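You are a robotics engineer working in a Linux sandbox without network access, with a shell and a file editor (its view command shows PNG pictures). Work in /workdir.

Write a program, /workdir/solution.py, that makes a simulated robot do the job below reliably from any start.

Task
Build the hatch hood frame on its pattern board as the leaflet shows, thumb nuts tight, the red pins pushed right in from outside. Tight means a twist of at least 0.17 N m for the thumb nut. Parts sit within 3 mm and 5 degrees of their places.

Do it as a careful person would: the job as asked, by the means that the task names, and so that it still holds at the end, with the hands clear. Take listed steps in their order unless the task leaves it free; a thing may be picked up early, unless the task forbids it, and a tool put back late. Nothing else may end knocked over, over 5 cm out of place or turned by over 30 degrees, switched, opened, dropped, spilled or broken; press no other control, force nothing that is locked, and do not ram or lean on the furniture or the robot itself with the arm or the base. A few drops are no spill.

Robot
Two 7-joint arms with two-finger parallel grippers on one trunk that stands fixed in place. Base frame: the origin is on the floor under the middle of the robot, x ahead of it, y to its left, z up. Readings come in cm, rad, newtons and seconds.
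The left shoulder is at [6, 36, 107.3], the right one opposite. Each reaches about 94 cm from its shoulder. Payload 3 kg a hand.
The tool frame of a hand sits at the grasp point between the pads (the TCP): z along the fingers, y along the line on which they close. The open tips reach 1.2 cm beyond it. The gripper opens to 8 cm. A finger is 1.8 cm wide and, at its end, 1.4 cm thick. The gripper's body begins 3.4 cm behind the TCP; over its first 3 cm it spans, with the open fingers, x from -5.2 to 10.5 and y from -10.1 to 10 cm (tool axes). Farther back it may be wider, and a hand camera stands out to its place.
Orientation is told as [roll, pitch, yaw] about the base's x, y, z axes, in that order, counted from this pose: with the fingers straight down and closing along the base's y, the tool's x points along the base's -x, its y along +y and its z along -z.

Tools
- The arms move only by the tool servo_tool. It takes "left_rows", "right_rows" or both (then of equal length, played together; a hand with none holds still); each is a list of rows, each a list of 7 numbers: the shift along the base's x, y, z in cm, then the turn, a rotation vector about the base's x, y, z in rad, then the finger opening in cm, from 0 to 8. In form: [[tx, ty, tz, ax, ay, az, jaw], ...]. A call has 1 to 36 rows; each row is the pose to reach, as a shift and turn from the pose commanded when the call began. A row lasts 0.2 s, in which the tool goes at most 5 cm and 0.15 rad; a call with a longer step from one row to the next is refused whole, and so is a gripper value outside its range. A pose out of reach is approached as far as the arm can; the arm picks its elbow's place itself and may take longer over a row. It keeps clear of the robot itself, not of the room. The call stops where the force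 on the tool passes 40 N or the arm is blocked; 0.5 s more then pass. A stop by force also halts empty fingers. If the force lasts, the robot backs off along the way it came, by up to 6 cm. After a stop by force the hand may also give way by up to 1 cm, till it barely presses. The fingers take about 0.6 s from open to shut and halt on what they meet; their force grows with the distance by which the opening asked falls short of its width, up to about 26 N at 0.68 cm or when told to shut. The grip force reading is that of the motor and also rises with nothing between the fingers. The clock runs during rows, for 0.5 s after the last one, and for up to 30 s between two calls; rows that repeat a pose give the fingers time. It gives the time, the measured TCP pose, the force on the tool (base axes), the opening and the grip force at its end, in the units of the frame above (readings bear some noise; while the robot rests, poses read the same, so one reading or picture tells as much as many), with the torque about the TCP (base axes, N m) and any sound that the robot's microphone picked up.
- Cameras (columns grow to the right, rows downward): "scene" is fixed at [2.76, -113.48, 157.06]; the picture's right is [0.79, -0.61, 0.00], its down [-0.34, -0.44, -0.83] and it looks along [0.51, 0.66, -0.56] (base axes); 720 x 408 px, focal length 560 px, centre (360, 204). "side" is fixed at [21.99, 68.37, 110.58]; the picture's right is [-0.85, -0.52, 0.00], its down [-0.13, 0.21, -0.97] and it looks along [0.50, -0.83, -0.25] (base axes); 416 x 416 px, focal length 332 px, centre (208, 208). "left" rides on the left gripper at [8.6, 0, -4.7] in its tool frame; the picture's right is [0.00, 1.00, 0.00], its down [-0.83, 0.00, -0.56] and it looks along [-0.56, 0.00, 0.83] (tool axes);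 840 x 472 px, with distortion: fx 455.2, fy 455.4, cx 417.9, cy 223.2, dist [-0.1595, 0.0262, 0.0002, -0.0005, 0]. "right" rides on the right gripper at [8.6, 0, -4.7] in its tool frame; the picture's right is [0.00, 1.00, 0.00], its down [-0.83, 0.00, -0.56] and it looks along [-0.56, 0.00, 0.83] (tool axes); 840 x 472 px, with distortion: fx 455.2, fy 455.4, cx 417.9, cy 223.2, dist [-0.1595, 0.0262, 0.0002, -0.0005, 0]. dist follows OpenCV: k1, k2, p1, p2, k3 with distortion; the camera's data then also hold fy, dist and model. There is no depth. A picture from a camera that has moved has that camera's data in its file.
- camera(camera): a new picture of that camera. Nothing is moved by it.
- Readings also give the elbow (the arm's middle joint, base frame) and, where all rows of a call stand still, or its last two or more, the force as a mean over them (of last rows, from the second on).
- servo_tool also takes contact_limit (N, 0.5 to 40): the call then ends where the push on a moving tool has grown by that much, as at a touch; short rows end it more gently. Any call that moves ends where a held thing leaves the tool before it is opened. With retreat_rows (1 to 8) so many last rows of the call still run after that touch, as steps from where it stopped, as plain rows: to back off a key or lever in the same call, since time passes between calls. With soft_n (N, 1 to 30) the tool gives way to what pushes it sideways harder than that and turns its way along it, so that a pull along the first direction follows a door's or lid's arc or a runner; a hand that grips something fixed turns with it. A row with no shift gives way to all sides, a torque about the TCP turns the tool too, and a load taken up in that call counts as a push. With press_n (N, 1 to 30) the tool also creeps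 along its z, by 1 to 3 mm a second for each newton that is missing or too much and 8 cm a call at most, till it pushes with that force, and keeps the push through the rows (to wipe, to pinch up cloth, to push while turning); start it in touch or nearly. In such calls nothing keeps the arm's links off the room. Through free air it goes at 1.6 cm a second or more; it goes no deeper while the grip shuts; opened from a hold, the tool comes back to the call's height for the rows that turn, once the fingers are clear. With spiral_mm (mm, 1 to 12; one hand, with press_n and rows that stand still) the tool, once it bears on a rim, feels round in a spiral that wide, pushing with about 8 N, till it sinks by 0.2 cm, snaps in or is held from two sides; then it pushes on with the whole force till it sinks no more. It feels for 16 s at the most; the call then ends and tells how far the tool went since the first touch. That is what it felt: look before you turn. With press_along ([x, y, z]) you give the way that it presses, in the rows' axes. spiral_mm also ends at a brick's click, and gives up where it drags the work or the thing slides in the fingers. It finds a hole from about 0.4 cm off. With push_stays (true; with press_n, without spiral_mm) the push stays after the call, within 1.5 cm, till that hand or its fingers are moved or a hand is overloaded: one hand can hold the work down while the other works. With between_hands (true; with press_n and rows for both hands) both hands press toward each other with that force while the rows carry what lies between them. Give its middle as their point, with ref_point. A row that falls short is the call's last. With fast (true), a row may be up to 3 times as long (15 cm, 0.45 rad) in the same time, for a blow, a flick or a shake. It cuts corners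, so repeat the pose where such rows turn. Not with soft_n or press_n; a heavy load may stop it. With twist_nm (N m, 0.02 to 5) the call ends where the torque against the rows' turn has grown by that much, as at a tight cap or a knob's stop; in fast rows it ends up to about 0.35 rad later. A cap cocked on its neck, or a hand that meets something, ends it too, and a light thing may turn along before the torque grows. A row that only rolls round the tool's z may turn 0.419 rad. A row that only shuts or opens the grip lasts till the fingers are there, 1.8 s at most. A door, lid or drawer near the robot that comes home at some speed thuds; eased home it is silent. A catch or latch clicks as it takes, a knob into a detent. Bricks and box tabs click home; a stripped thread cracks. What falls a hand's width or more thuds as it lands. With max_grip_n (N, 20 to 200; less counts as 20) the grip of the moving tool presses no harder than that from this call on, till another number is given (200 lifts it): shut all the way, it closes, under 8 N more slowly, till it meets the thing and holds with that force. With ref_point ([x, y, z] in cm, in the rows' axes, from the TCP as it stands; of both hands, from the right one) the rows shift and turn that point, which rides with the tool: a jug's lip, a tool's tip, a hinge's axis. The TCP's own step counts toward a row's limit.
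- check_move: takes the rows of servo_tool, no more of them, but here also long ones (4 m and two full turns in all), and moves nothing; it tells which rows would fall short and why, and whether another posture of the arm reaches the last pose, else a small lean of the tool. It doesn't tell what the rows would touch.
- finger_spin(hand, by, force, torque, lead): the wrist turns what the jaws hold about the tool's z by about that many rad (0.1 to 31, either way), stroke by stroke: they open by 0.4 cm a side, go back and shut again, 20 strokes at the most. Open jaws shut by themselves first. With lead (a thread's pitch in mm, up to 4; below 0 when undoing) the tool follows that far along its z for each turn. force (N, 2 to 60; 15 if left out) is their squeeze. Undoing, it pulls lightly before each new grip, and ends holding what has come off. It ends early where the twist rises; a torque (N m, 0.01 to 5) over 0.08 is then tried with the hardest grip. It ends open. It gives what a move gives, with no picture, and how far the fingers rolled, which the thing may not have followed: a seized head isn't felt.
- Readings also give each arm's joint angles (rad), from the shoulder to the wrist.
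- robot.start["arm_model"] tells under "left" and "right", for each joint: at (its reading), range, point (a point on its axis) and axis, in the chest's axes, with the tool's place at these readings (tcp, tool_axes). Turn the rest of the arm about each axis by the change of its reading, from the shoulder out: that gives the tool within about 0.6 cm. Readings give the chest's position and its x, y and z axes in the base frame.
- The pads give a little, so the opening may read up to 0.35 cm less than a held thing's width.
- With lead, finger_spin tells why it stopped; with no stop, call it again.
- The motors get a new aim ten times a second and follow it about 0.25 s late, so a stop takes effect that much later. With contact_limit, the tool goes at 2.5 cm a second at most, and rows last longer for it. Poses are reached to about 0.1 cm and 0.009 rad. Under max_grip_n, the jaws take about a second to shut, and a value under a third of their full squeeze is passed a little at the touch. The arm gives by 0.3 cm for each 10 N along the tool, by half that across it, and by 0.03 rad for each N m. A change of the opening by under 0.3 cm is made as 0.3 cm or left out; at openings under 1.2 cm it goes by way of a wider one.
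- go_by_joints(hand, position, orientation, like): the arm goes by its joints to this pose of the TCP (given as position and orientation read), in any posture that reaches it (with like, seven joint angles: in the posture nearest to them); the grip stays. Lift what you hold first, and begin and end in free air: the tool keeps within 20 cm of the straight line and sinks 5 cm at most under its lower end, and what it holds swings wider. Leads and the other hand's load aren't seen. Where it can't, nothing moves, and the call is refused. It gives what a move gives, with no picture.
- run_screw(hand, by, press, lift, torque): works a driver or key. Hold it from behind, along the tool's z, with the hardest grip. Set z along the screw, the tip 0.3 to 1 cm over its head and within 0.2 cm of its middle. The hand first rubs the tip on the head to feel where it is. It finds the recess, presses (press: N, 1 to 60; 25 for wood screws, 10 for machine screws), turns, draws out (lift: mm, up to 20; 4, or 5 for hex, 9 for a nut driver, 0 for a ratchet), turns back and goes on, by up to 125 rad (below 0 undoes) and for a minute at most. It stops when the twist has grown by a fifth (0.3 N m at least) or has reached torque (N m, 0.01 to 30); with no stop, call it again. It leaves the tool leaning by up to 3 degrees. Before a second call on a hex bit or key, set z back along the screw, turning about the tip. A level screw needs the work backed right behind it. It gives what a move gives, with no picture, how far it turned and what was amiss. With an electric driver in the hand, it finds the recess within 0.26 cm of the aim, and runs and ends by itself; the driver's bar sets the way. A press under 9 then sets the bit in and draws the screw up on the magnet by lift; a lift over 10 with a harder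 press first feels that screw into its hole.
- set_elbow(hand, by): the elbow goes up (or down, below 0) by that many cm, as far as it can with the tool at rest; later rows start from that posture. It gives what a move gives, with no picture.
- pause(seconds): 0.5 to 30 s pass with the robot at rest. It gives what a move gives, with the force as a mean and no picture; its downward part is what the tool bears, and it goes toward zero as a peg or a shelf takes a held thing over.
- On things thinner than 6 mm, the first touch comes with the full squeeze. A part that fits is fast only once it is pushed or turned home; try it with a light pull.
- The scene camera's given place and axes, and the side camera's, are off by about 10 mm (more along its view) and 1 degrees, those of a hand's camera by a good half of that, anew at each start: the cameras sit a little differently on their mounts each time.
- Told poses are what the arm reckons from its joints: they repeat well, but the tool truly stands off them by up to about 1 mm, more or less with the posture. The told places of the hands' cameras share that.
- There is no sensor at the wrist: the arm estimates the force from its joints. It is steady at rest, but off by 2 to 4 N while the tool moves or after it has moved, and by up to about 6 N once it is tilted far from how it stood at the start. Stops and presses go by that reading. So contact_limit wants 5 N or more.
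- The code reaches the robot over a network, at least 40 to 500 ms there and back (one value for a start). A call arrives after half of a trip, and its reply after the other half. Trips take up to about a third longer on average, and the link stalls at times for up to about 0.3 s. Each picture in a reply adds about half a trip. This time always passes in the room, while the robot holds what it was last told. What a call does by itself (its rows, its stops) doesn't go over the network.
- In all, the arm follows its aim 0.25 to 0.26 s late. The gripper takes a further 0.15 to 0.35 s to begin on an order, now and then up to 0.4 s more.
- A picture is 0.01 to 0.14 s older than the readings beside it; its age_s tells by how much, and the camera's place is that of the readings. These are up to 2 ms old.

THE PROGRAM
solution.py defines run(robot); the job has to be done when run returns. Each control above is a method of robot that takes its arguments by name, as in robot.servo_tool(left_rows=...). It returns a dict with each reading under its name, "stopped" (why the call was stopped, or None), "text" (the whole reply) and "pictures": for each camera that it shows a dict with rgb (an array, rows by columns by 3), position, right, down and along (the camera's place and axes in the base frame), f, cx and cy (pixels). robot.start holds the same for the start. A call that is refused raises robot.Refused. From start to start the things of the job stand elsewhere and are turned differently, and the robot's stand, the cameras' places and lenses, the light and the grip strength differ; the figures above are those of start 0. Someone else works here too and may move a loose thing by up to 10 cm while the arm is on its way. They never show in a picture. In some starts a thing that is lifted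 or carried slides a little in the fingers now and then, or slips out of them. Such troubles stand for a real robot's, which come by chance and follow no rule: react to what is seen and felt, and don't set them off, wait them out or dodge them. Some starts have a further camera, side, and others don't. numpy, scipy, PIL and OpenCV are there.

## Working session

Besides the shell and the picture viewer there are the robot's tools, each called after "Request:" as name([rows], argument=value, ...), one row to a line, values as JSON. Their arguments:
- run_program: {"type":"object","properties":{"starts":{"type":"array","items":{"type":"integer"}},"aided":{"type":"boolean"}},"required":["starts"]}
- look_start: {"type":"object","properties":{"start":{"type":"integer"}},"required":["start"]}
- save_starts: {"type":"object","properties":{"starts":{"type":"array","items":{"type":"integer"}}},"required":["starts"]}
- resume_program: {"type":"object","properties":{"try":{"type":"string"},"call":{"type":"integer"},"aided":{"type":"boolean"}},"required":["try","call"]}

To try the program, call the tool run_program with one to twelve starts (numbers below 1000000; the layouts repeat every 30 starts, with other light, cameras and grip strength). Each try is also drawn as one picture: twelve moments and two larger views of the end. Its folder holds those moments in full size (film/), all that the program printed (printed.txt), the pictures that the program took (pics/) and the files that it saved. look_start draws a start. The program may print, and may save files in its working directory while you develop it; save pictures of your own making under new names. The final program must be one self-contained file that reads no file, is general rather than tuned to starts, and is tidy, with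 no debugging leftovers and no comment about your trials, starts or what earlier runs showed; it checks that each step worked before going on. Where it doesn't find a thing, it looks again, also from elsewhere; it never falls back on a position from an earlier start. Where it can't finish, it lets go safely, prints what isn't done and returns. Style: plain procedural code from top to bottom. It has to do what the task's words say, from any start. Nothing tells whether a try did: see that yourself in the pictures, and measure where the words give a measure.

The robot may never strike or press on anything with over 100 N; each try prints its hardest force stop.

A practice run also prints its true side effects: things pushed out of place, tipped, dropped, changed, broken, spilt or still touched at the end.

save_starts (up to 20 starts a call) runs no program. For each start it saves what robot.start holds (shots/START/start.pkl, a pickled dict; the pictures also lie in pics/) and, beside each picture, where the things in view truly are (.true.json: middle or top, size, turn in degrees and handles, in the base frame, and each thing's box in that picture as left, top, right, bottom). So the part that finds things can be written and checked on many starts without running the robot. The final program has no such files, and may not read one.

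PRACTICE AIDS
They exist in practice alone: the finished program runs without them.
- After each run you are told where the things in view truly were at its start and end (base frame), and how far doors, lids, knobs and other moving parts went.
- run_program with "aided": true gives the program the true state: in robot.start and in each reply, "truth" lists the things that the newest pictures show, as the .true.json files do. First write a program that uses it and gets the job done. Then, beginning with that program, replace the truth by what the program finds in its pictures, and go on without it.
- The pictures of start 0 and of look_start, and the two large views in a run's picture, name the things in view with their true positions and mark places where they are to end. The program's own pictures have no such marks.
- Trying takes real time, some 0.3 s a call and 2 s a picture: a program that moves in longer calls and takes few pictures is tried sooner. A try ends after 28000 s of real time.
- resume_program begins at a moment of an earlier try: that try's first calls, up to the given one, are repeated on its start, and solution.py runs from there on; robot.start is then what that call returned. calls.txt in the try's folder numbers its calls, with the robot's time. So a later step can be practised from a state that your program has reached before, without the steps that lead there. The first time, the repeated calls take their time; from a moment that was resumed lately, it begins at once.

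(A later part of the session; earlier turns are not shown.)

```bash
cd /workdir && cat src/5_looking.py src/6_planning.py
```

```text
# ---------------------------------------------------------------- looking

def view_from(hand, picture):
    view = make_view(picture)
    view["hand"], view["eye"] = hand, view["told"] @ rig["camera_error"][hand]
    own, other = (robot_solids(h, tool(h), float(reading(h, "finger_gap"))) for h in (hand, OTHER[hand]))
    view["arms"] = own[:7] + other
    rig["view"][hand] = view
    return view


def look(hand):
    """A new view. The camera's told place is finer than the pose readings, so it also gives the hand's pose."""
    view = view_from(hand, command("camera", camera=hand)["pictures"][hand])
    offsets = rig["camera_offsets"][hand]
    offset = inv(read_pose(hand) @ CAMERA) @ view["told"]
    offsets.append(np.r_[offset[:3, 3], turn_between(np.eye(4), offset)])
    mean = np.mean(offsets[:12], axis=0)
    view["tool"] = view["told"] @ inv(CAMERA @ rigid(mean[:3], mean[3:]))
    rig["pose"][hand] = between_poses(tool(hand), view["tool"], 0.5)
    return view


def viewpoint(target, reach, yaw=0.0, lean=(0, 0, 0)):
    """The pose in which a hand's camera has the target in the middle of its picture, from that far."""
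    pose = hand_pose((0, 0, 0), yaw, lean)
    return shifted(pose, np.asarray(target) - transform(pose @ CAMERA, reach * Z))


def calibrate(views, guess):
    """Finds the board, and how each hand's camera truly sits, from views of the board."""
    for spread in ([0.8, 0.8, 0.8, 0.025], [0.3, 0.3, 0.3, 0.01], [0.1, 0.1, 0.1, 0.004]):
        def split(x):
            errors = {hand: rig["camera_error"][hand] @ rigid(x[4 + 6 * k:7 + 6 * k], x[7 + 6 * k:10 + 6 * k])
                      for k, hand in enumerate(HANDS)}
            return guess @ flat(*x[:4]), errors

        def place(x):
            pose, errors = split(x)
            return [view["eye"] @ inv(view["told"] @ errors[view["hand"]]) @ pose for view in views]

        camera_spread = 2 * ([spread[0]] * 3 + [spread[3] / 2] * 3)
        values, quality, _ = fit(SHAPES["board"], views, place, spread + camera_spread)
        guess, rig["camera_error"] = split(values)
        for view in views:
            view["eye"] = view["told"] @ rig["camera_error"][view["hand"]]
    return guess, quality


PAINTED = {"pad": [(x, y, PAD_THICKNESS) for x in (-11, -3, 0, 3, 11) for y in (-1, 1)],
           "batten": [(x, y, 1.05) for x in (-9, -5, 0, 5, 9) for y in (-0.5, 0.5)],
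           "nut": [(0.7 * sx, 0.4 * sy, NUT_HEIGHT) for sx, sy in CORNERS],
           "pin": [(x, y, 0) for x in (-2.0, -1.5) for y in (-0.3, 0.3)],
           "mount": [(x, y, PLATE_THICKNESS) for x in (-0.8, 1.2) for y in (-0.8, 0.8)]}
HOLES = {"pad": [(s * STUD_X, 0, PAD_THICKNESS) for s in SIGNS], "batten": [(s * 11, 0, 1.05) for s in SIGNS],
         "mount": [(x, 0, PLATE_THICKNESS) for x in (0, 2.5)]}
COLOURS = {"pad": lambda r, g, b: (r > 1.25 * g) & (r < 2.3 * g) & (g > b),
           "batten": lambda r, g, b: (g > 140) & (b > 0.7 * r),
           "nut": lambda r, g, b: (g < 95) & (r < 1.4 * g),
           "pin": lambda r, g, b: (r > 1.8 * g) & (b > 0.75 * g),
           "mount": lambda r, g, b: (r < 1.5 * g) & (g < 1.3 * r) & (r < 1.7 * b)}


def solids_near(pose, *left_out):
    """The solids of the things that may hide something at this pose."""
    return [(thing["pose"] @ at, half, is_round) for thing in things
            if thing["kind"] not in ("board", "leaflet", "unseen") and not any(thing is one for one in left_out)
            and distance(thing["pose"], pose) < (40 if thing["kind"] == "bow" else 20)
            for at, half, is_round in SHAPES[thing["kind"]]["solids"]]


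def colour_share(kind, views, pose, blockers):
    """The share of a few spots on a part that have its colour, times the share of its holes that look dark."""
    def colours(view, spots):
        spots = transform(pose, spots)
        seen = transform(inv(view["eye"]), spots)
        free = in_picture(view, seen) & ~hidden(spots, view["eye"][:3, 3], view["arms"] + blockers + own, 0.05)
        return sample(view["image"], project(view, seen)[None])[0][free]

    if kind not in PAINTED:
        return 1.0
    own = [] if kind == "pin" else placed(pose @ rigid(-0.1 * Z), SHAPES[kind])["solids"]
    painted, dark = [], []
    for view in views:
        painted += list(COLOURS[kind](*colours(view, PAINTED[kind]).T))
        for centre in HOLES.get(kind, ()):
            spots = colours(view, np.add(centre, [(0, 0, 0), (0, 0.7, 0), (0, -0.7, 0)])).mean(1)
            dark += [spots[0] < 0.8 * spots[1:].min()] if len(spots) == 3 else []
    return np.mean(painted or 0) * np.mean(dark + [True])


def nearest_views(views, pose, count):
    """The views that show a place best."""
    def rank(view):
        seen = transform(inv(view["eye"]), pose[:3, 3])
        covered = hidden(pose[None, :3, 3], view["eye"][:3, 3], view["arms"], 0.5)[0]
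        return norm(seen) * (1 if in_picture(view, seen, 25) and not covered else 3)
    return sorted(views, key=rank)[:count]


def candidates(kind, views, area, level, count, *left_out):
    """Places where a part of this kind may rest on a level, each with its quality, the best first."""
    yaws = {"nut": [0.0], "pad": np.arange(-pi / 2, pi / 2, 0.02), "batten": np.arange(-pi / 2, pi / 2, 0.02),
            "rack": np.arange(-0.5, 0.5, 0.02)}.get(kind, np.arange(-pi, pi, 0.1))
    found = []
    for pose, _ in search(SHAPES[kind], views, area, level + PIN_RADIUS * (kind == "pin"), yaws, count):
        blockers, best = solids_near(pose, *left_out), nearest_views(views, pose, 4)
        if colour_share(kind, best, pose, blockers) > 0.1:
            spread = [0.2, 0.2, 0.05, 0, 0, {"nut": 0, "pin": 0.06, "mount": 0.05}.get(kind, 0.015)]
            pose, quality, seen = fit_pose(SHAPES[kind], best, pose, spread, blockers)
            found.append((quality * colour_share(kind, best, pose, blockers) * min(1, seen / 60), pose))
    return sorted(found, key=lambda entry: -entry[0])


# ---------------------------------------------------------------- choosing grips
# A grip holds the hand's pose in the part's frame, the width between the fingers, a cost, and its
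# use: to "fit" the part under the hand's own camera, to fit it "watched" by the other hand's
# camera, only to "shift" it to a better place, or only to "drag" it there.

def grip(point, width, use, yaw, pitch, roll=0.0, cost=0.0, tips=True, play=1.2):
    """With tips, the point gives the height of the lower corner of the finger tips."""
    pose = flat(*point, yaw) @ rigid(turn=roll * X) @ rigid(turn=pitch * Y) @ FINGERS_DOWN
    if tips:
        pose = shifted(pose, (1.2 * np.cos(pitch) + 0.9 * abs(np.sin(pitch))) * Z - 0.6 * pose[:3, 2] * (1, 1, 0))
    cost += 2 * (pitch ** 2 + roll ** 2) + 1.5 * (use == "watched") + 1.5 * max(0.0, 1.2 - play)
    return {"pose": pose, "width": width, "opening": width + play, "use": use, "cost": cost}


def grips_for(kind):
    pitches, found = np.arange(-6, 7) / 10, []
    for yaw, toward_camera in ((0.0, -1), (pi, 1)):
        if kind == "pad":
            found += [grip((toward_camera * x, 0, 0.2), 3.6, "fit" if 0 <= x <= 2.5 and pitch > -0.45 else "shift", yaw, pitch, cost=0.2 * abs(x), play=play)
                      for x in (0, 2.5, -3, 5, -5) for pitch in pitches[::2] for play in (1.2, 0.6)]
            found += [grip((s * 8.3, 0, PAD_THICKNESS + 0.1), 0.5, "drag", yaw + askew, pitch, cost=1.0)
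                      for s in SIGNS for askew in np.arange(2, 9) * pi / 10 for pitch in (-0.55, -0.42, -0.3, 0, 0.3)]
        if kind == "batten":
            found += [grip((toward_camera * x, 0, 0.2), 2.0, "fit" if 4 <= x <= 6 and pitch > -0.35 else "shift", yaw, pitch, cost=0.2 * abs(x - 4.5), play=play)
                      for x in (4.5, 6, 0, -4.5, 9, -9) for pitch in pitches[::2] for play in (1.2, 0.6)]
            found += [grip((s * 11.8, 0, 0.2), 2.0 + 1.5 * abs(askew), "drag", yaw + askew, pitch, cost=1.0 + abs(askew))
                      for s in SIGNS for askew in (0, 0.4, -0.4) for pitch in (-0.5, 0, 0.4, 0.7)]
        if kind == "mount":
            found += [grip((FORK_OFFSET, 0, 0.9), 2 * FORK_HALF_WIDTH, "fit" if yaw == 0 and pitch > -0.45 else "watched", yaw, pitch)
                      for pitch in np.arange(-5, 10) / 10]
            found += [grip((FORK_OFFSET, 0, 1.3), 2.72, "shift", yaw + pi / 2, pitch, cost=0.5) for pitch in np.arange(-5, 10) / 10]
            found += [grip((x, 0, z), width, "drag", yaw + askew, pitch, cost=1.0 + abs(askew)) for pitch in (0.45, 0.6, 0.75, 0.9)
                      for x, z, width, askew in [(-0.3, 0.1, 2.8 + abs(a), a) for a in (0, 0.35, -0.35)] + [(FORK_OFFSET, 1.3, 3.1, a) for a in (0.4, 0.8, 1.2, -0.4, -0.8, -1.2)]]
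            found += [grip((FORK_OFFSET + s * 1.9, 0, 0.8), 2.72, "drag", yaw + pi / 2, pitch, cost=2.0, play=5.0) for s in SIGNS for pitch in (0.6, 0.7, 0.8)]
        if kind == "pin":
            found += [grip((-1.75, 0, 0.12 - PIN_RADIUS), 2 * PIN_RADIUS, "fit" if yaw and pitch > 0 else "shift", yaw, pitch)
                      for pitch in np.arange(-3, 8) / 10]
            found += [grip((-0.09, 0, 0.12 - PIN_RADIUS), 4.93, "shift", yaw + pi / 2, pitch, cost=1.5, play=0.8) for pitch in pitches[2::2]]
        if kind == "bow":
            found += [grip((0, y, BOW_HEIGHT), 2.18, "watched", yaw + pi / 2, pitch, roll, 0.2 * abs(y), tips=False)
                      for y in (0, 2.75, -2.75) for pitch in (0, 0.15, -0.15, 0.3) for roll in np.arange(-5, 6) / 10
                      if y or abs(roll) < 0.25]
    if kind == "nut":
        found = [grip((0, 0, 1.9), 2.35, "fit", yaw, pitch, cost=8 * abs(pitch), tips=False)
                 for yaw in np.arange(16) * pi / 8 for pitch in (0, 0.25, -0.25, 0.35, -0.35)]
    return found


GRIPS = {kind: grips_for(kind) for kind in ("pad", "mount", "nut", "bow", "pin", "batten")}


def backed_off(pose, by=4.5):
    return pose @ rigid(-by * Z)


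def strain(hand, pose, opening, points, way):
    """What it costs to have the open hand at this pose and to shift it by way; infinite if that can't be done."""
    if not (reachable(hand, pose) and reachable(hand, shifted(pose, way)) and reachable(hand, backed_off(pose))):
        return np.inf
    least = np.inf
    for other in (pose, shifted(pose, way), backed_off(pose)):
        least = min(least, room(hand, other, opening, points))
        if least < 0:
            return np.inf
    _, wrist, span, _, bend = posture(hand, pose)
    return max(0.0, 0.8 - least) + 0.01 * span + 0.12 * max(0.0, span - 68) ** 2 + max(0.0, 0.3 - bend) + wrist[2, 1] ** 2 / 2


def usable_grips(kind, place, pairs, surroundings):
    """The cost of each of these pairs of hand and grip number that is possible with the part at this place."""
    points = np.vstack([surroundings, transform(place["pose"], CLOUDS[kind])])
    grips = GRIPS[kind]
    costs = {(hand, k): grips[k]["cost"] / 2 + strain(hand, place["pose"] @ grips[k]["pose"], grips[k]["opening"], points, place["way"])
             for hand, k in pairs}
    return {pair: cost for pair, cost in costs.items() if cost < np.inf}


def first_usable(kind, place, pairs, surroundings):
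    """As usable_grips, but goes through the pairs only until some are possible."""
    for k in range(0, min(len(pairs), 60), 10):
        costs = usable_grips(kind, place, pairs[k:k + 10], surroundings)
        if costs:
            return costs
    return {}


def lies_free(kind, pose, points, margin):
    """Whether a part at this pose keeps the margin from all that stands higher than its bottom."""
    solids = placed(pose, SHAPES[kind])["solids"]
    return gap(solids, points[points[:, 2] > lowest(solids) + 0.25]) > margin


def plan(part, goals, stops=()):
    """The cheapest move of a part: to one of the goals, or with stops to one from which a goal can be reached.

    A goal or stop holds a pose and the way from there to where the part is free. Returns the
    cost, the hand, the grip and the goal or stop.
    """
    kind, grips = part["kind"], GRIPS[part["kind"]]
    points = np.vstack([transform(thing["pose"], CLOUDS[thing["kind"]]) for thing in things if thing is not part])
    pairs = list(itertools.product(HANDS, range(len(grips))))
    fitting = [pair for pair in pairs if grips[pair[1]]["use"] in ("fit", "watched")]
    taking = usable_grips(kind, {"pose": part["pose"], "way": 3 * Z}, pairs if stops else fitting, points)
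    options = []
    if not stops:
        options = [(taking[pair] + cost, pair, goal) for goal in goals for pair, cost in usable_grips(kind, goal, taking, points).items()]
    elif taking:
        ending = {}
        for goal in goals:
            for pair, cost in usable_grips(kind, goal, fitting, points).items():
                ending[pair] = min(cost, ending.get(pair, np.inf))
        for stop in stops:
            if stop.get("seat") or lies_free(kind, stop["pose"], points, 0.8):
                slides = abs(stop["pose"][2, 3] - part["pose"][2, 3]) < 0.5 and norm(turn_between(part["pose"], stop["pose"])) < 0.5 and all(
                    lies_free(kind, between_poses(part["pose"], stop["pose"], t), points, 0.3) for t in (0.3, 0.5, 0.7))
                movers = [pair for pair in sorted(taking, key=taking.get) if slides or grips[pair[1]]["use"] != "drag"]
                arriving = first_usable(kind, stop, movers, points)
                leaving = first_usable(kind, stop, sorted(ending, key=ending.get) if arriving else [], points)
                onward = min([cost + ending[pair] for pair, cost in leaving.items()], default=np.inf)
                options += [(2 + taking[pair] + cost + onward, pair, stop) for pair, cost in arriving.items() if leaving]
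    if not options:
        return np.inf, None, None, None
    cost, (hand, k), goal = min(options, key=lambda option: option[0])
    return cost, hand, grips[k], goal


def resting_places(part):
    """Places where a part can be put down to be taken anew: near where it lies, on the board and beside it."""
    kind, on_board = part["kind"], [(-2, y, 0) for y in (0, 4)]
    if kind in ("pad", "batten"):
        beside, yaws = [(x, y) for x in (-4, 0, 4) for y in (22, -24, -30)], [0, pi]
    else:
        beside, yaws = [(-18.5, y) for y in (-18, -6, 4, 14)] + [(-6, -26)], np.arange(1 if kind == "nut" else 8) * pi / 4
    middle = {"mount": 2.7 * X, "pin": -PIN_RADIUS * Z}.get(kind, 0 * X)
    poses = [bench["board"] @ flat(*spot, yaw) @ rigid(-middle) for spot in on_board + [(x, y, -BOARD_THICKNESS) for x, y in beside] for yaw in yaws]
    if lowest(placed(part["pose"], SHAPES[kind])["solids"]) < bench["top"] + 0.5:
        nearby = [shifted(part["pose"], (x, y, 0)) for x in (-9, -5, 0) for y in (-7.5, -5, -2.5, 0, 3, 6) if x or y]
        poses += [pose for pose in nearby if on_bench(transform(pose, CLOUDS[kind]))]
    return [{"pose": pose, "way": 2 * Z} for pose in poses]


def on_bench(points):
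    """Whether the points lie within the part of the bench's top that the kit has been seen to cover."""
    return (points[:, :2] > bench["covered"][0]).all() and (points[:, :2] < bench["covered"][1]).all()
```

```bash
cd /workdir && cat src/7_survey.py src/8_handling.py src/9_job.py
```

```text
# ---------------------------------------------------------------- finding things

KIT = {"pad": 2, "batten": 3, "mount": 4, "pin": 4, "nut": 4}
LEAST_QUALITY = {"board": 0.35, "rack": 0.3, "bow": 0.25, "pad": 0.22, "batten": 0.35, "mount": 0.3, "pin": 0.25, "nut": 0.18}


def add_thing(kind, pose, built=False):
    things.append({"kind": kind, "pose": pose, "built": built})


def observe(hand, spots, reaches, earlier=(), steep=1.0, *left_out):
    """A view of the spots, from a free place that sees them well and otherwise than the earlier views, or None."""
    spots = np.atleast_2d(spots)
    target, points = spots.mean(0), obstacles(hand)
    blockers = solids_near(rigid(target), *left_out) + robot_solids(OTHER[hand], tool(OTHER[hand]), rig["opening"][OTHER[hand]])
    present_yaw, options = yaw_and_lean(hand, tool(hand))[0], []
    for reach, yaw, tilt in itertools.product(reaches, np.arange(-8, 8) * pi / 8, (-0.5, -0.25, 0.0, 0.25, 0.45)):
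        pose = viewpoint(target, reach, yaw, transform(flat(0, 0, 0, yaw), tilt * Y))
        if reachable(hand, pose, 1.0):
            eye = pose @ CAMERA
            alike = max([eye[:3, 2] @ unit(target - view["eye"][:3, 3]) for view in earlier], default=0)
            options.append((0.05 * reach + tilt ** 2 + 8 * posture(hand, pose)[1][2, 1] ** 2 + 2 * steep * eye[2, 2] + 2.5 * max(0, alike) ** 3
                            + 0.1 * abs(yaw_and_lean(hand, pose)[0] - present_yaw), pose))
    rated = []
    for cost, pose in sorted(options, key=lambda option: option[0]):
        if (len(rated) < 4 or cost < sorted(entry[0] for entry in rated)[3]) and room(hand, pose, 8.0, points) > 1.2:
            eye = pose @ CAMERA
            covered = hidden(spots, eye[:3, 3], blockers + robot_solids(hand, pose, 8.0)[:6], 0.3)
            share = np.mean(in_picture(rig["view"][hand], transform(inv(eye), spots), 30) & ~covered)
            rated += [(cost + 4 * (1 - share), pose)] if share > 0.3 else []
    for _, pose in sorted(rated, key=lambda option: option[0])[:4]:
        if route(hand, tool(hand), pose, 8.0, points) is not None:
            rig["opening"][hand] = 8.0
            travel(hand, pose)
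            return look(hand)
    return None


def nearer_hand(point):
    return min(HANDS, key=lambda hand: norm(point - SHOULDERS[hand]))


def find_board():
    """Looks over the bench from high up. Returns the board's rough pose and the view that shows it."""
    for y in (-14, -32, 4):
        move("right", viewpoint((75, y, 75), 38, 0, 0.3 * Y), step=3.5)
        view = look("right")
        _, pose = max(((score, pose) for height in (72, 73.5, 75, 76.5, 78) for pose, score in
                       search(SHAPES["board"], [view], ((60, 95), (y - 26, y + 26)), height, np.arange(-0.3, 0.31, 0.02), 1, 3)),
                      key=lambda entry: entry[0])
        pose, quality, _ = fit_pose(SHAPES["board"], [view], pose, [0.5, 0.5, 0.8, 0.015, 0.015, 0.02])
        if quality > LEAST_QUALITY["board"]:
            return flat(*pose[:3, 3], yaw_of(pose)), view
    raise Trouble("the pattern board was not found")


def set_bench(board):
    """Starts the list of things with the board, the leaflet that leans behind it, and the room beside it that is yet unseen."""
    bench.update(board=board, top=board[2, 3] - BOARD_THICKNESS)
    things.clear()
    add_thing("board", board, built=True)
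    add_thing("leaflet", board @ flat(14.2, 0, -0.9))
    add_thing("unseen", board)


def bench_area(middle=None, size=None):
    """The part of the bench that is searched: all of it, or a square about a point."""
    x, y, _ = bench["board"][:3, 3]
    whole = np.array([(x - 27, x + 31), (y - 54, y + 48)])
    if middle is None:
        return whole
    return np.clip(np.add.outer(middle[:2], (-size, size)), whole[:, :1], whole[:, 1:])


def add_rack(views):
    quality, rack = candidates("rack", views, bench_area(), bench["top"], 3)[0]
    note("rack", quality, p6(rack))
    if quality < LEAST_QUALITY["rack"]:
        raise Trouble("the rack with the bows was not found")
    things[:] = [thing for thing in things if thing["kind"] != "unseen"]
    add_thing("rack", rack)
    for s in SIGNS:
        add_thing("bow", rack @ flat(0, s * 3.6, 0.8, pi / 2))


def overlaps(kind, pose, *left_out):
    """Whether a part at this pose would be inside another thing."""
    solids = placed(pose, SHAPES[kind])["solids"]
    return any(gap(solids, transform(thing["pose"], CLOUDS[thing["kind"]])) < -0.25 or thing["kind"] == kind and distance(thing["pose"], pose) < 1
               for thing in things if not any(thing is one for one in left_out))


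def add_loose_parts(views):
    for kind, number in KIT.items():
        for quality, pose in candidates(kind, views, bench_area(), bench["top"], 3 * number + 2):
            known = sum(thing["kind"] == kind for thing in things)
            if known < number and quality > LEAST_QUALITY[kind] and not overlaps(kind, pose):
                add_thing(kind, pose)
    return [kind for kind, number in KIT.items() if sum(thing["kind"] == kind for thing in things) < number]


def views_over(hand, spots):
    """Views of these places on the bench, which are given from the middle of the board."""
    return [view for x, y in spots if (view := observe(hand, transform(bench["board"], (x, y, -1)), (25, 31, 37, 42)))]


def survey():
    """Finds the board, the true places of both cameras, and all parts."""
    high = max(108.0, *(tool(hand)[2, 3] for hand in HANDS))
    for hand in HANDS:
        move(hand, shifted(tool(hand), (high - tool(hand)[2, 3]) * Z))
    move("left", hand_pose((42, 41, high)), step=3.5)
    board, view = find_board()
    set_bench(board)
    views = [view]
    for hand, side in zip(HANDS, (-1, 1)):
        for spot in ((-5, 4 * side, 0), (-6, 2 * side, 0), (-4, 6 * side, 0), (-7, 0, 0), (-6, 5 * side, 0)):
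            own = [view for view in views if view["hand"] == hand]
            views += filter(None, [observe(hand, transform(board, spot), (20, 26), own, 0.3)])
        if hand == "right":
            park(hand)
    board, quality = calibrate(views, board)
    note("calibrate", quality)
    if quality < LEAST_QUALITY["board"]:
        raise Trouble("the board could not be measured")
    set_bench(board)
    views += views_over("left", [(-6, 38), (2, 38)])
    add_rack(views)
    views += views_over("left", [(6, 22), (-2, 22), (-16, 26), (-17, 8)])
    park("left")
    views += views_over("right", [(-16, -8), (-16, -24), (-15, -40), (4, -40), (14, -34), (4, -25)])
    return views, add_loose_parts(views)


# ---------------------------------------------------------------- taking and fitting parts

def anchor(view, about, *left_out):
    """Corrects the place of a view's camera by where it sees the board and what is built on it."""
    hand, built = view["hand"], [thing for thing in things if thing["built"] and not any(thing is one for one in left_out)]
    body = join(*[placed(thing["pose"], SHAPES[thing["kind"]]) for thing in built])
    body["edges"] = body["edges"][norm(body["edges"][:, :3] - about, axis=1) < 19]
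    seen, quality, count = fit_pose(body, [view], rigid(rig["drift"][hand]), [0.1, 0.1, 0.1, 0.004, 0.004, 0.004],
                                    solids_near(rigid(about), *built), about)
    note("anchor", hand, quality, count, transform(seen, about) - about, turn_between(np.eye(4), seen))
    if quality < 0.25:
        seen = rigid(rig["drift"][hand])
    rig["drift"][hand] = transform(seen, about) - about
    view["eye"] = inv(seen) @ view["eye"]
    return view


def measure(part, views, spread, pivot=(0, 0, 0)):
    """Refines the pose of a part, if the views show it there."""
    kind = part["kind"]
    pose, quality, count = fit_pose(SHAPES[kind], views, part["pose"], spread, solids_near(part["pose"], part), pivot)
    note("measure", kind, quality, count, p6(inv(part["pose"]) @ pose))
    if quality < LEAST_QUALITY[kind] or count < 20:
        return False
    part["pose"] = pose
    return True


def misfit(part, pose):
    """The shift and turn that take a part to the pose, without the turn about its own axis that a round part is free to have."""
    shift, free = pose[:3, 3] - part["pose"][:3, 3], {"nut": 2, "pin": 0}.get(part["kind"])
    return shift, turn_between(part["pose"], pose) if free is None else np.cross(part["pose"][:3, free], pose[:3, free])


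def holding(hand, grip):
    return -0.45 < float(reading(hand, "finger_gap")) - grip["width"] < 0.3


def let_go(hand, grip):
    """Opens the fingers and draws them back."""
    part, rig["held"][hand] = rig["held"][hand], None
    if part:
        part["pose"] = tool(hand) @ part["in_hand"]
    set_fingers(hand, grip["opening"])
    move(hand, backed_off(tool(hand)), step=1.5)


def feel_toward(hand, target, force, step=0.5):
    """Moves until the hand meets something that pushes back. Returns how far it stayed short of the target."""
    for _ in range(4):
        before = reading(hand, "wrist_force")
        stopped = move(hand, target, step=step, contact_limit=force)
        note("feel", bool(stopped), tool(hand)[:3, 3] - target[:3, 3], reading(hand, "wrist_force") - before)
        if not stopped or norm(reading(hand, "wrist_force") - before) > 0.4 * force:
            break
    return distance(tool(hand), target)


def take(part, hand, grip):
    kind = part["kind"]
    rig["opening"][hand] = grip["opening"]
    travel(hand, backed_off(part["pose"] @ grip["pose"]))
    spread = [0.2, 0.2, 0.05, 0, 0, {"nut": 0, "pin": 0.06, "mount": 0.05}.get(kind, 0.015)]
    if not measure(part, [look(hand)], spread, grip["pose"][:3, 3]):
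        raise Trouble(f"the {kind} is not where it was")
    target = part["pose"] @ grip["pose"]
    move(hand, backed_off(target, 3.5))
    if feel_toward(hand, target, 12, 1.0) > 0.3:
        move(hand, backed_off(target))
        raise Trouble(f"something is in the way to the {kind}")
    set_fingers(hand, 0.0)
    note("shut", reading(hand, "finger_gap"), reading(hand, "grasp_force"), reading(hand, "wrist_force"))
    if not holding(hand, grip):
        let_go(hand, grip)
        raise Trouble(f"the fingers missed the {kind}")
    part["in_hand"], rig["held"][hand] = inv(grip["pose"]), part


MATING_SPOTS = {"bow": [(x, s * STUD_Y, z) for s in SIGNS for x in (-1, 1) for z in (0, 1.5, 3, -0.6)],
                "mount": [(x, y, PLATE_THICKNESS) for x in (-1, 1, 3) for y in (-1, 1)]}


def measure_held(part, hand, grip, first):
    """Finds where the held part is against the assembly, by the hand's own camera or by that of the other hand."""
    kind, viewer = part["kind"], OTHER[hand] if grip["use"] == "watched" else hand
    part["pose"], views = tool(hand) @ part["in_hand"], []
    if first and viewer != hand:
        for _ in range(2):
            views += filter(None, [observe(viewer, transform(part["pose"], MATING_SPOTS[kind]), (16, 22, 28, 34), views, -0.3, part)])
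    views = [anchor(view, part["pose"][:3, 3]) for view in views or [look(viewer)]]
    size = 0.2 if first else 0.07
    spread = [size] * 3 + ([size / 12] * 3 if kind == "bow" else [0.02, 0.04, 0.02 * (kind != "nut")])
    if not holding(hand, grip) or not measure(part, views, spread, grip["pose"][:3, 3]):
        raise Trouble(f"the {kind} has slipped")
    part["in_hand"] = inv(tool(hand)) @ part["pose"]


def align(part, hand, grip, target, way):
    """Looks and corrects until the held part is at the target. Each correction ends along the way in, which takes up the arm's play."""
    extent = {"pad": STUD_X, "batten": 11, "bow": STUD_Y}.get(part["kind"], 3)
    for attempt in range(6):
        measure_held(part, hand, grip, attempt == 0)
        shift, turn = misfit(part, target)
        note("align", shift, turn)
        if norm(np.cross(shift, unit(way))) + extent * abs(turn @ unit(way)) < 0.05 + 0.01 * attempt and norm(turn) < 0.02 and norm(shift) < 0.15:
            return
        aim = shifted(turned(tool(hand), turn, part["pose"][:3, 3]), shift)
        move(hand, shifted(aim, 0.4 * unit(way)), aim, step=0.4)


def fit_in(part, hand, grip, goal):
    """Takes the held part to its goal and pushes it home."""
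    hover = shifted(goal["pose"], goal["way"])
    if "aside" in goal:
        travel(hand, shifted(hover, goal["aside"]) @ inv(part["in_hand"]))
        part["pose"] = tool(hand) @ part["in_hand"]
        anchor(look(hand), hover[:3, 3])
    travel(hand, hover @ inv(part["in_hand"]))
    align(part, hand, grip, hover, goal["way"])
    depth = (part["pose"][:3, 3] - goal["pose"][:3, 3]) @ unit(goal["way"])
    feel_toward(hand, shifted(tool(hand), -(depth + 0.15) * unit(goal["way"])), 10, 0.4)
    measure_held(part, hand, grip, False)
    note("seated", *misfit(part, goal["pose"]))
    let_go(hand, grip)


# ---------------------------------------------------------------- thumb nuts

def strokes(nut):
    """The longest clockwise sweep round the nut that a hand can make, leaning no more than it has to. Returns the hand and its poses."""
    points = np.vstack([transform(thing["pose"], CLOUDS[thing["kind"]]) for thing in things if thing is not nut])
    options = []
    for hand, pitch in itertools.product(HANDS, (0, 0.25, -0.25, 0.35, -0.35, 0.45, -0.45)):
        sweep = []
        for yaw in np.arange(2 * pi, -2 * pi, -0.13):
            pose = rigid(nut["pose"][:3, 3]) @ grip((0, 0, 2.3), 0, "fit", yaw, pitch, tips=False)["pose"]
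            if reachable(hand, pose, 0.3) and abs(posture(hand, pose)[1][2, 1]) < 0.45 and room(hand, pose, 3.1, points) > 0.15:
                sweep = sweep[-23:] + [pose]
                options.append((len(sweep) - 8 * abs(pitch) - 0.05 * posture(hand, pose)[2], hand, sweep))
            else:
                sweep = []
    return max(options, key=lambda option: option[0])[1:]


def tighten(nut):
    """Turns a nut stroke by stroke until the hardest grip slips over its lobes, which takes about twice the twist asked for."""
    hand, sweep = strokes(nut)
    note("strokes", hand, len(sweep), yaw_and_lean(hand, sweep[0]), yaw_and_lean(hand, sweep[-1]))
    middle = len(sweep) // 2
    rig["opening"][hand] = 3.1
    travel(hand, backed_off(sweep[middle]))
    anchor(look(hand), nut["pose"][:3, 3])
    sweep = [shifted(pose, rig["drift"][hand]) for pose in sweep]
    if feel_toward(hand, sweep[middle], 12, 1.0) > 0.3:
        raise Trouble("the fingers did not get round the nut")
    play(hand, sweep[middle::-1])
    for stroke in range(int(60 / (0.13 * len(sweep)))):
        set_fingers(hand, 0.0)
        gaps, twists = [], []
        for poses in (sweep[:-4], sweep[-4:-2], sweep[-2:]):
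            play(hand, poses)
            gaps.append(float(reading(hand, "finger_gap")))
            twists.append(reading(hand, "ft_torque")[2])
        note("stroke", stroke, gaps, twists, reading(hand, "wrist_force"), reading(hand, "elbow"))
        set_fingers(hand, 3.1)
        if np.ptp(gaps) > 0.05:
            break
        play(hand, sweep[::-1])
    play(hand, sweep[:middle:-1])
    move(hand, backed_off(tool(hand)))


# ---------------------------------------------------------------- the job

def built(kind, near):
    """The built part of this kind that is nearest to a place on the board."""
    return min((thing for thing in things if thing["kind"] == kind and thing["built"]),
               key=lambda thing: norm(thing["pose"][:3, 3] - transform(bench["board"], near)))


def goals_for(kind, sx, sy):
    """The poses in which a part may fill its place, by the parts that it sits on, and the way out from there."""
    board, stud = bench["board"], (sx * STUD_X, sy * STUD_Y, PAD_THICKNESS)
    if kind == "pad":
        return [{"pose": board @ flat(0, sy * STUD_Y, 0, yaw), "way": 3.5 * Z, "aside": (0, -3.5 * sy, 1)} for yaw in (0, pi)]
    if kind == "mount":
        pose, pad = board @ flat(*stud, (sx < 0) * pi), built("pad", stud)["pose"]
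        misses = transform(pad, [(s * 8.3, 0, PAD_THICKNESS) for s in SIGNS]) - transform(pose, 2.5 * X)
        return [{"pose": shifted(pose, min(misses, key=norm) / 2), "way": 2.3 * Z}]
    if kind == "nut":
        return [{"pose": board @ rigid(stud) @ rigid(1.3 * Z), "way": 1.0 * Z}]
    if kind == "bow":
        left, right = (transform(built("mount", (sx * STUD_X, s * STUD_Y, 0))["pose"], (FORK_OFFSET, 0, PLATE_THICKNESS)) for s in SIGNS)
        return [{"pose": frame((left + right) / 2, Z, s * (left - right)), "way": 3.3 * Z} for s in SIGNS]
    if kind == "pin":
        side = sx * sy
        pose = built("mount", stud)["pose"] @ flat(FORK_OFFSET, side * FORK_HALF_WIDTH, PIN_HEIGHT, -side * pi / 2)
        return [{"pose": pose @ rigid(turn=roll * X), "way": -2.9 * pose[:3, 0]} for roll in np.arange(-7, 8) / 10]
    pegs = []
    for s in SIGNS:
        bow = built("bow", (s * 11, 0, 0))["pose"]
        pegs.append(transform(bow, (0, sy * PEG_SPACING * np.sign(bow[:3, 1] @ board[:3, 1]), BOW_HEIGHT + 1.09)))
    return [{"pose": frame(np.mean(pegs, 0), Z, s * np.cross(Z, pegs[0] - pegs[1])), "way": 2 * Z} for s in SIGNS]
```

```bash
cd /workdir && cat devkit.py build.py exp/e8.py exp/e4.py show.py lib.py; ls; ls runs
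```

```text
# ======== development harness ========
import pickle as _pickle, time as _time, base64 as _b64, copy as _copy
np.set_printoptions(suppress=True,linewidth=200,precision=3)
def p6(T): return np.r_[T[:3,3],Rotation.from_matrix(T[:3,:3]).as_euler('xyz')]
_DEV={'pics':0,'fits':[],'base':0}
class Recorder:
    def __init__(s,robot): s._r=robot; s.start=robot.start; s.Refused=robot.Refused; s.log=[('start',{},s._slim(robot.start))]
    def _slim(s,r):
        r=dict(r); r['pictures']={k:{**v,'rgb':None} for k,v in r.get('pictures',{}).items()}; return r
    def __getattr__(s,name):
        f=getattr(s._r,name)
        def g(**kw):
            try: r=f(**kw)
            except s.Refused as e:
                s.log.append((name,kw,str(e))); raise
            if name=='camera': _DEV['pics']+=1
            s.log.append((name,kw,s._slim(r)))
            if r.get('stopped') or 'sound' in r.get('text','').lower() or 'hear' in r.get('text','').lower(): note('!!',name,r.get('stopped'),[l for l in r.get('text','').split('\n') if 'sound' in l.lower() or 'hear' in l.lower()])
            return r
        return g
    def save(s):
        _pickle.dump(s.log,open('log.pkl','wb')); _pickle.dump(_DEV['fits'],open('fits.pkl','wb'))
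def note(*a):
    with open('notes.txt','a') as f:
        print('%4d %6.0f p%d'%(_DEV['base']+len(rig['robot'].log)-1,rig['readings']['time_s'],_DEV['pics']),*[round(x,3) if isinstance(x,float) else x for x in a],file=f)
def save_state(name):
    keep={k:v for k,v in rig.items() if k not in('robot','view')}
    keep['readings']={k:v for k,v in keep['readings'].items() if k not in('pictures','truth','text')}
    _pickle.dump((keep,things,bench,_DEV['base']+len(rig['robot'].log)-1),open(name+'.pkl','wb')); note('STATE',name)
def load_state(robot):
    keep,th,be,n=_pickle.loads(_b64.b64decode(_STATE)); rig.update(keep,robot=robot,view={}); things[:]=th; bench.update(be); _DEV['base']=n
    for h in HANDS: look(h)
def show_truth(*names):
    for t in rig['readings'].get('truth') or []:
        if t['name'] in names: note('truth',t['name'],t['centre'],t.get('yaw'))
_make_view=make_view
def make_view(p):
    v=_make_view(p); v['pic']=_DEV['pics']; return v
_fit_pose=fit_pose
def fit_pose(body,views,guess,spread,blockers=(),pivot=(0,0,0)):
    r=_fit_pose(body,views,guess,spread,blockers,pivot)
    if len(views)<=3:
        kind=[k for k in SHAPES if SHAPES[k] is body]
        _DEV['fits'].append(dict(kind=kind[0] if kind else 'assembly',body=None if kind else {'edges':body['edges'].astype(np.float32),'solids':body['solids']},views=[{**v,'image':None,'gradients':None} for v in views],guess=guess,spread=spread,blockers=list(blockers),pivot=pivot,result=r,call=_DEV['base']+len(rig['robot'].log)-1))
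    return r
def dev_begin(robot):
    rig.update(robot=robot,readings=dict(robot.start),opening={h:8.0 for h in HANDS},held={h:None for h in HANDS},
               camera_error={h:np.eye(4) for h in HANDS},camera_offsets={h:[] for h in HANDS},view={})
    rig['pose']={h:read_pose(h) for h in HANDS}
    for h in HANDS:
        if h in robot.start.get('pictures',{}): view_from(h,robot.start['pictures'][h])
def run(robot):
    rec=Recorder(robot)
    try: dev_run(rec)
    except BaseException:
        save_state('crash'); raise
    finally: rec.save()
import sys,glob,base64,re,pickle
src=''.join(open(f).read() for f in sorted(glob.glob('/workdir/src/[0-9]*.py')))
args=sys.argv[1:]
if args:
    state=[a for a in args if a.endswith('.pkl')]
    src=src.replace('def run(robot):','def real_run(robot):')+open('/workdir/devkit.py').read()+''.join(open(f).read() for f in args if f.endswith('.py'))
    if state:
        src+='_STATE=%r\n'%base64.b64encode(open(state[0],'rb').read()); print('resume at call',pickle.load(open(state[0],'rb'))[3:])
else:
    src=re.sub(r'(?m)^ *(note|save_state|show_truth)\(.*\n','',src)
open('/workdir/solution.py','w').write(src)
compile(src,'solution.py','exec'); print(len(src.splitlines()),'lines')
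def do(kind,sx,sy,name):
    goals=goals_for(kind,sx,sy)
    parts=[p for p in things if p['kind']==kind and not p['built']]
    res=[plan(p,goals) for p in parts]; k=int(np.argmin([r[0] for r in res])); c,hand,grip,goal=res[k]; part=parts[k]
    note('=====plan',kind,sx,sy,c,hand,grip and p6(grip['pose']),grip and grip['use'],goal and p6(goal['pose']))
    park(OTHER[hand])
    take(part,hand,grip)
    move(hand,shifted(tool(hand),2*Z),step=1.0)
    fit_in(part,hand,grip,goal)
    if kind=='nut':
        part['pose']=shifted(goal['pose'],-0.8*Z); tighten(part)
    v=anchor(look(hand),part['pose'][:3,3]); show_truth(name)
    measure(part,[v],[.1,.1,.1,.01,.01,.03*(kind!='nut')]); note('final',p6(inv(goal['pose'])@part['pose']))
    l=inv(goal['pose'])@part['pose']
    if kind in('pad','mount'): part['pose']=goal['pose']@flat(l[0,3],l[1,3],0,yaw_of(l))
    if kind=='nut': part['pose']=shifted(goal['pose'],-0.8*Z)
    part['built']=True
def dev_run(robot):
    load_state(robot); rig['drift']={h:np.zeros(3) for h in HANDS}; B=bench['board']
    for t in things:
        if t['built'] and t['kind'] in('pad','mount'):
            l=inv(B)@t['pose']; t['pose']=B@flat(l[0,3],l[1,3],{'pad':0,'mount':1.2}[t['kind']],yaw_of(l))
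    do('nut',1,-1,'thumb nut'); do('nut',-1,-1,'thumb nut'); save_state('s4')
    do('pad',0,1,'teak pad'); save_state('s5')
    do('mount',1,1,'deck mount'); save_state('s6')
    do('mount',-1,1,'deck mount'); save_state('s7')
def dev_run(robot):
    dev_begin(robot); t0=_time.time()
    views,missing=survey()
    print('survey',_time.time()-t0,rig['readings']['time_s'],missing,p6(bench['board']),[p6(rig['camera_error'][h]) for h in HANDS])
    _pickle.dump([{**v,'image':None,'gradients':None} for v in views],open('views.pkl','wb'))
    for t in things: note(t['kind'],p6(t['pose']))
    save_state('s0')
    B=bench['board']
    goals=[{'pose':B@flat(0,-13,0,a),'way':3.5*Z} for a in (0,pi)]
    parts=[p for p in things if p['kind']=='pad']
    res=[plan(p,goals) for p in parts]; k=int(np.argmin([r[0] for r in res])); c,hand,grip,goal=res[k]; part=parts[k]
    if hand is None:
        goals=[{'pose':B@flat(0,13,0,a),'way':3.5*Z} for a in (0,pi)]
        res=[plan(p,goals) for p in parts]; k=int(np.argmin([r[0] for r in res])); c,hand,grip,goal=res[k]; part=parts[k]
    note('plan',c,hand,p6(grip['pose']),grip['use'],p6(goal['pose']))
    take(part,hand,grip)
    move(hand,shifted(tool(hand),2*Z),step=1.0); look(hand); show_truth('teak pad')
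    hover=shifted(goal['pose'],goal['way'])
    travel(hand,hover@grip['pose'])
    align(part,hand,grip,hover); show_truth('teak pad')
    start=tool(hand)
    s=move(hand,shifted(start,-goal['way']-0.2*Z),step=0.4,contact_limit=8)
    note('insert',s,tool(hand)[:3,3]-start[:3,3],reading(hand,'wrist_force'),rig['readings']['text'])
    look(hand); show_truth('teak pad')
    let_go(hand,grip); v=look(hand); show_truth('teak pad')
    anchor(v,goal['pose'][:3,3]); measure(part,[v],[.1,.1,.1,.01,.01,.01]); note('final',p6(inv(goal['pose'])@part['pose']))
# show.py run pic... : pictures with all fits made on them
from lib import *
import sys
run=sys.argv[1]; F=load_fits(run); ims=[]; pics=list(map(int,sys.argv[2:])); z=1.0 if len(pics)>2 else 1.6
for p in pics:
    im=cv2.resize(cv2.imread(pic_files(run)[p-1]),None,fx=z,fy=z,interpolation=cv2.INTER_CUBIC)
    for f in F:
        for v in f['views']:
            if v['pic']==p:
                body=f['body'] or SHAPES[f['kind']]
                overlay(fill(run,v),body,f['result'][0],z,blockers=f['blockers'],crop=False,col=(255,255,0) if f['body'] else (0,255,0),im=im)
    ims.append(im)
mont(ims,'/workdir/tmp/m.png',1 if len(pics)<3 else 2,1.0,pics)
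import glob,pickle
for f in sorted(glob.glob('/workdir/src/[0-9]*.py')):
    exec(compile(open(f).read(),f,'exec'))
np.set_printoptions(suppress=True,linewidth=200,precision=3)
from mont import mont
def overlay(view,body,pose,zoom=2,pad=15,blockers=(),crop=True,col=(0,255,0),im=None):
    P,_=visible_edges(view,body,pose,blockers); uv=project(view,transform(inv(view['eye'])@pose,P))
    img=np.clip(view['image'],0,255).astype(np.uint8)[...,::-1]
    lo,hi=np.array([0,0]),np.array(img.shape[1::-1])
    if crop and len(uv): lo=np.maximum(uv.min(0)-pad,0).astype(int); hi=np.minimum(uv.max(0)+pad,hi).astype(int)
    if im is None: im=cv2.resize(img[lo[1]:hi[1],lo[0]:hi[0]],None,fx=zoom,fy=zoom,interpolation=cv2.INTER_CUBIC)
    for u in (uv-lo+.5)*zoom-.5: cv2.circle(im,(int(u[0]*16),int(u[1]*16)),14,col,-1,cv2.LINE_AA,4)
    return im
def p6(T): return np.r_[T[:3,3],Rotation.from_matrix(T[:3,:3]).as_euler('xyz')]
def load_views(run):
    from PIL import Image
    V=pickle.load(open(f'/workdir/runs/{run}/views.pkl','rb'))
    files=[f for f in sorted(glob.glob(f'/workdir/runs/{run}/pics/*.png')) if not f.split('/')[-1].startswith('000_')]
    for v,f in zip(V,files):
        v['image']=cv2.GaussianBlur(np.array(Image.open(f).convert('RGB')).astype(np.float32),(0,0),0.7)
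        v['gradients']=[cv2.Scharr(v['image'],-1,dx,1-dx,scale=1/32) for dx in (1,0)]
    return V
def note(*a): print(*[round(x,3) if isinstance(x,float) else x for x in a])
def save_state(*a): pass
def show_truth(*a): pass
def load_state(path):
    s=pickle.load(open(f'/workdir/runs/{path}.pkl','rb')); rig.update(s[0]); things[:]=s[1]; bench.update(s[2])
    blank={'image':np.zeros((472,840,3)),'focal':np.array([455.,455.]),'centre':np.array([418.,223.]),'dist':np.array([-0.16,0.026,0,0,0])}
    rig['view']={h:blank for h in HANDS}
def pic_files(run):
    n=sum(c[0]=='camera' for c in pickle.load(open(f'/workdir/runs/{run}/log.pkl','rb')))
    return all_pics(run)[-n:]
def all_pics(run): return [f for f in sorted(glob.glob(f'/workdir/runs/{run}/pics/*.png'),key=lambda f:int(f.split('/')[-1].split('_')[0])) if not f.split('/')[-1].startswith('000_')]
def fill(run,v):
    from PIL import Image
    v['image']=cv2.GaussianBlur(np.array(Image.open(pic_files(run)[v['pic']-1]).convert('RGB')).astype(np.float32),(0,0),0.7)
    v['gradients']=[cv2.Scharr(v['image'],-1,dx,1-dx,scale=1/32) for dx in (1,0)]
    return v
def load_fits(run): return pickle.load(open(f'/workdir/runs/{run}/fits.pkl','rb'))
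ba0.py
build.py
devkit.py
devlib.py
exp
fit0.py
lib.py
mont.py
pics
runs
shots
show.py
simworld.py
solution.py
src
start0
t1.py
t10.py
t11.py
t12.py
t13.py
t14.py
t2.py
t3.py
t4.py
t5.py
t6.py
t7.py
t8.py
t9.py
tmp
truth.py
tune.py
vis0.py
003_start0
004_start0
005_start0
006_start0
007_start0
007_start11
007_start14
007_start2
008_start0
008_start11
009_start0
009_start11
010_start0
011_start0
012_start0
013_start0
```

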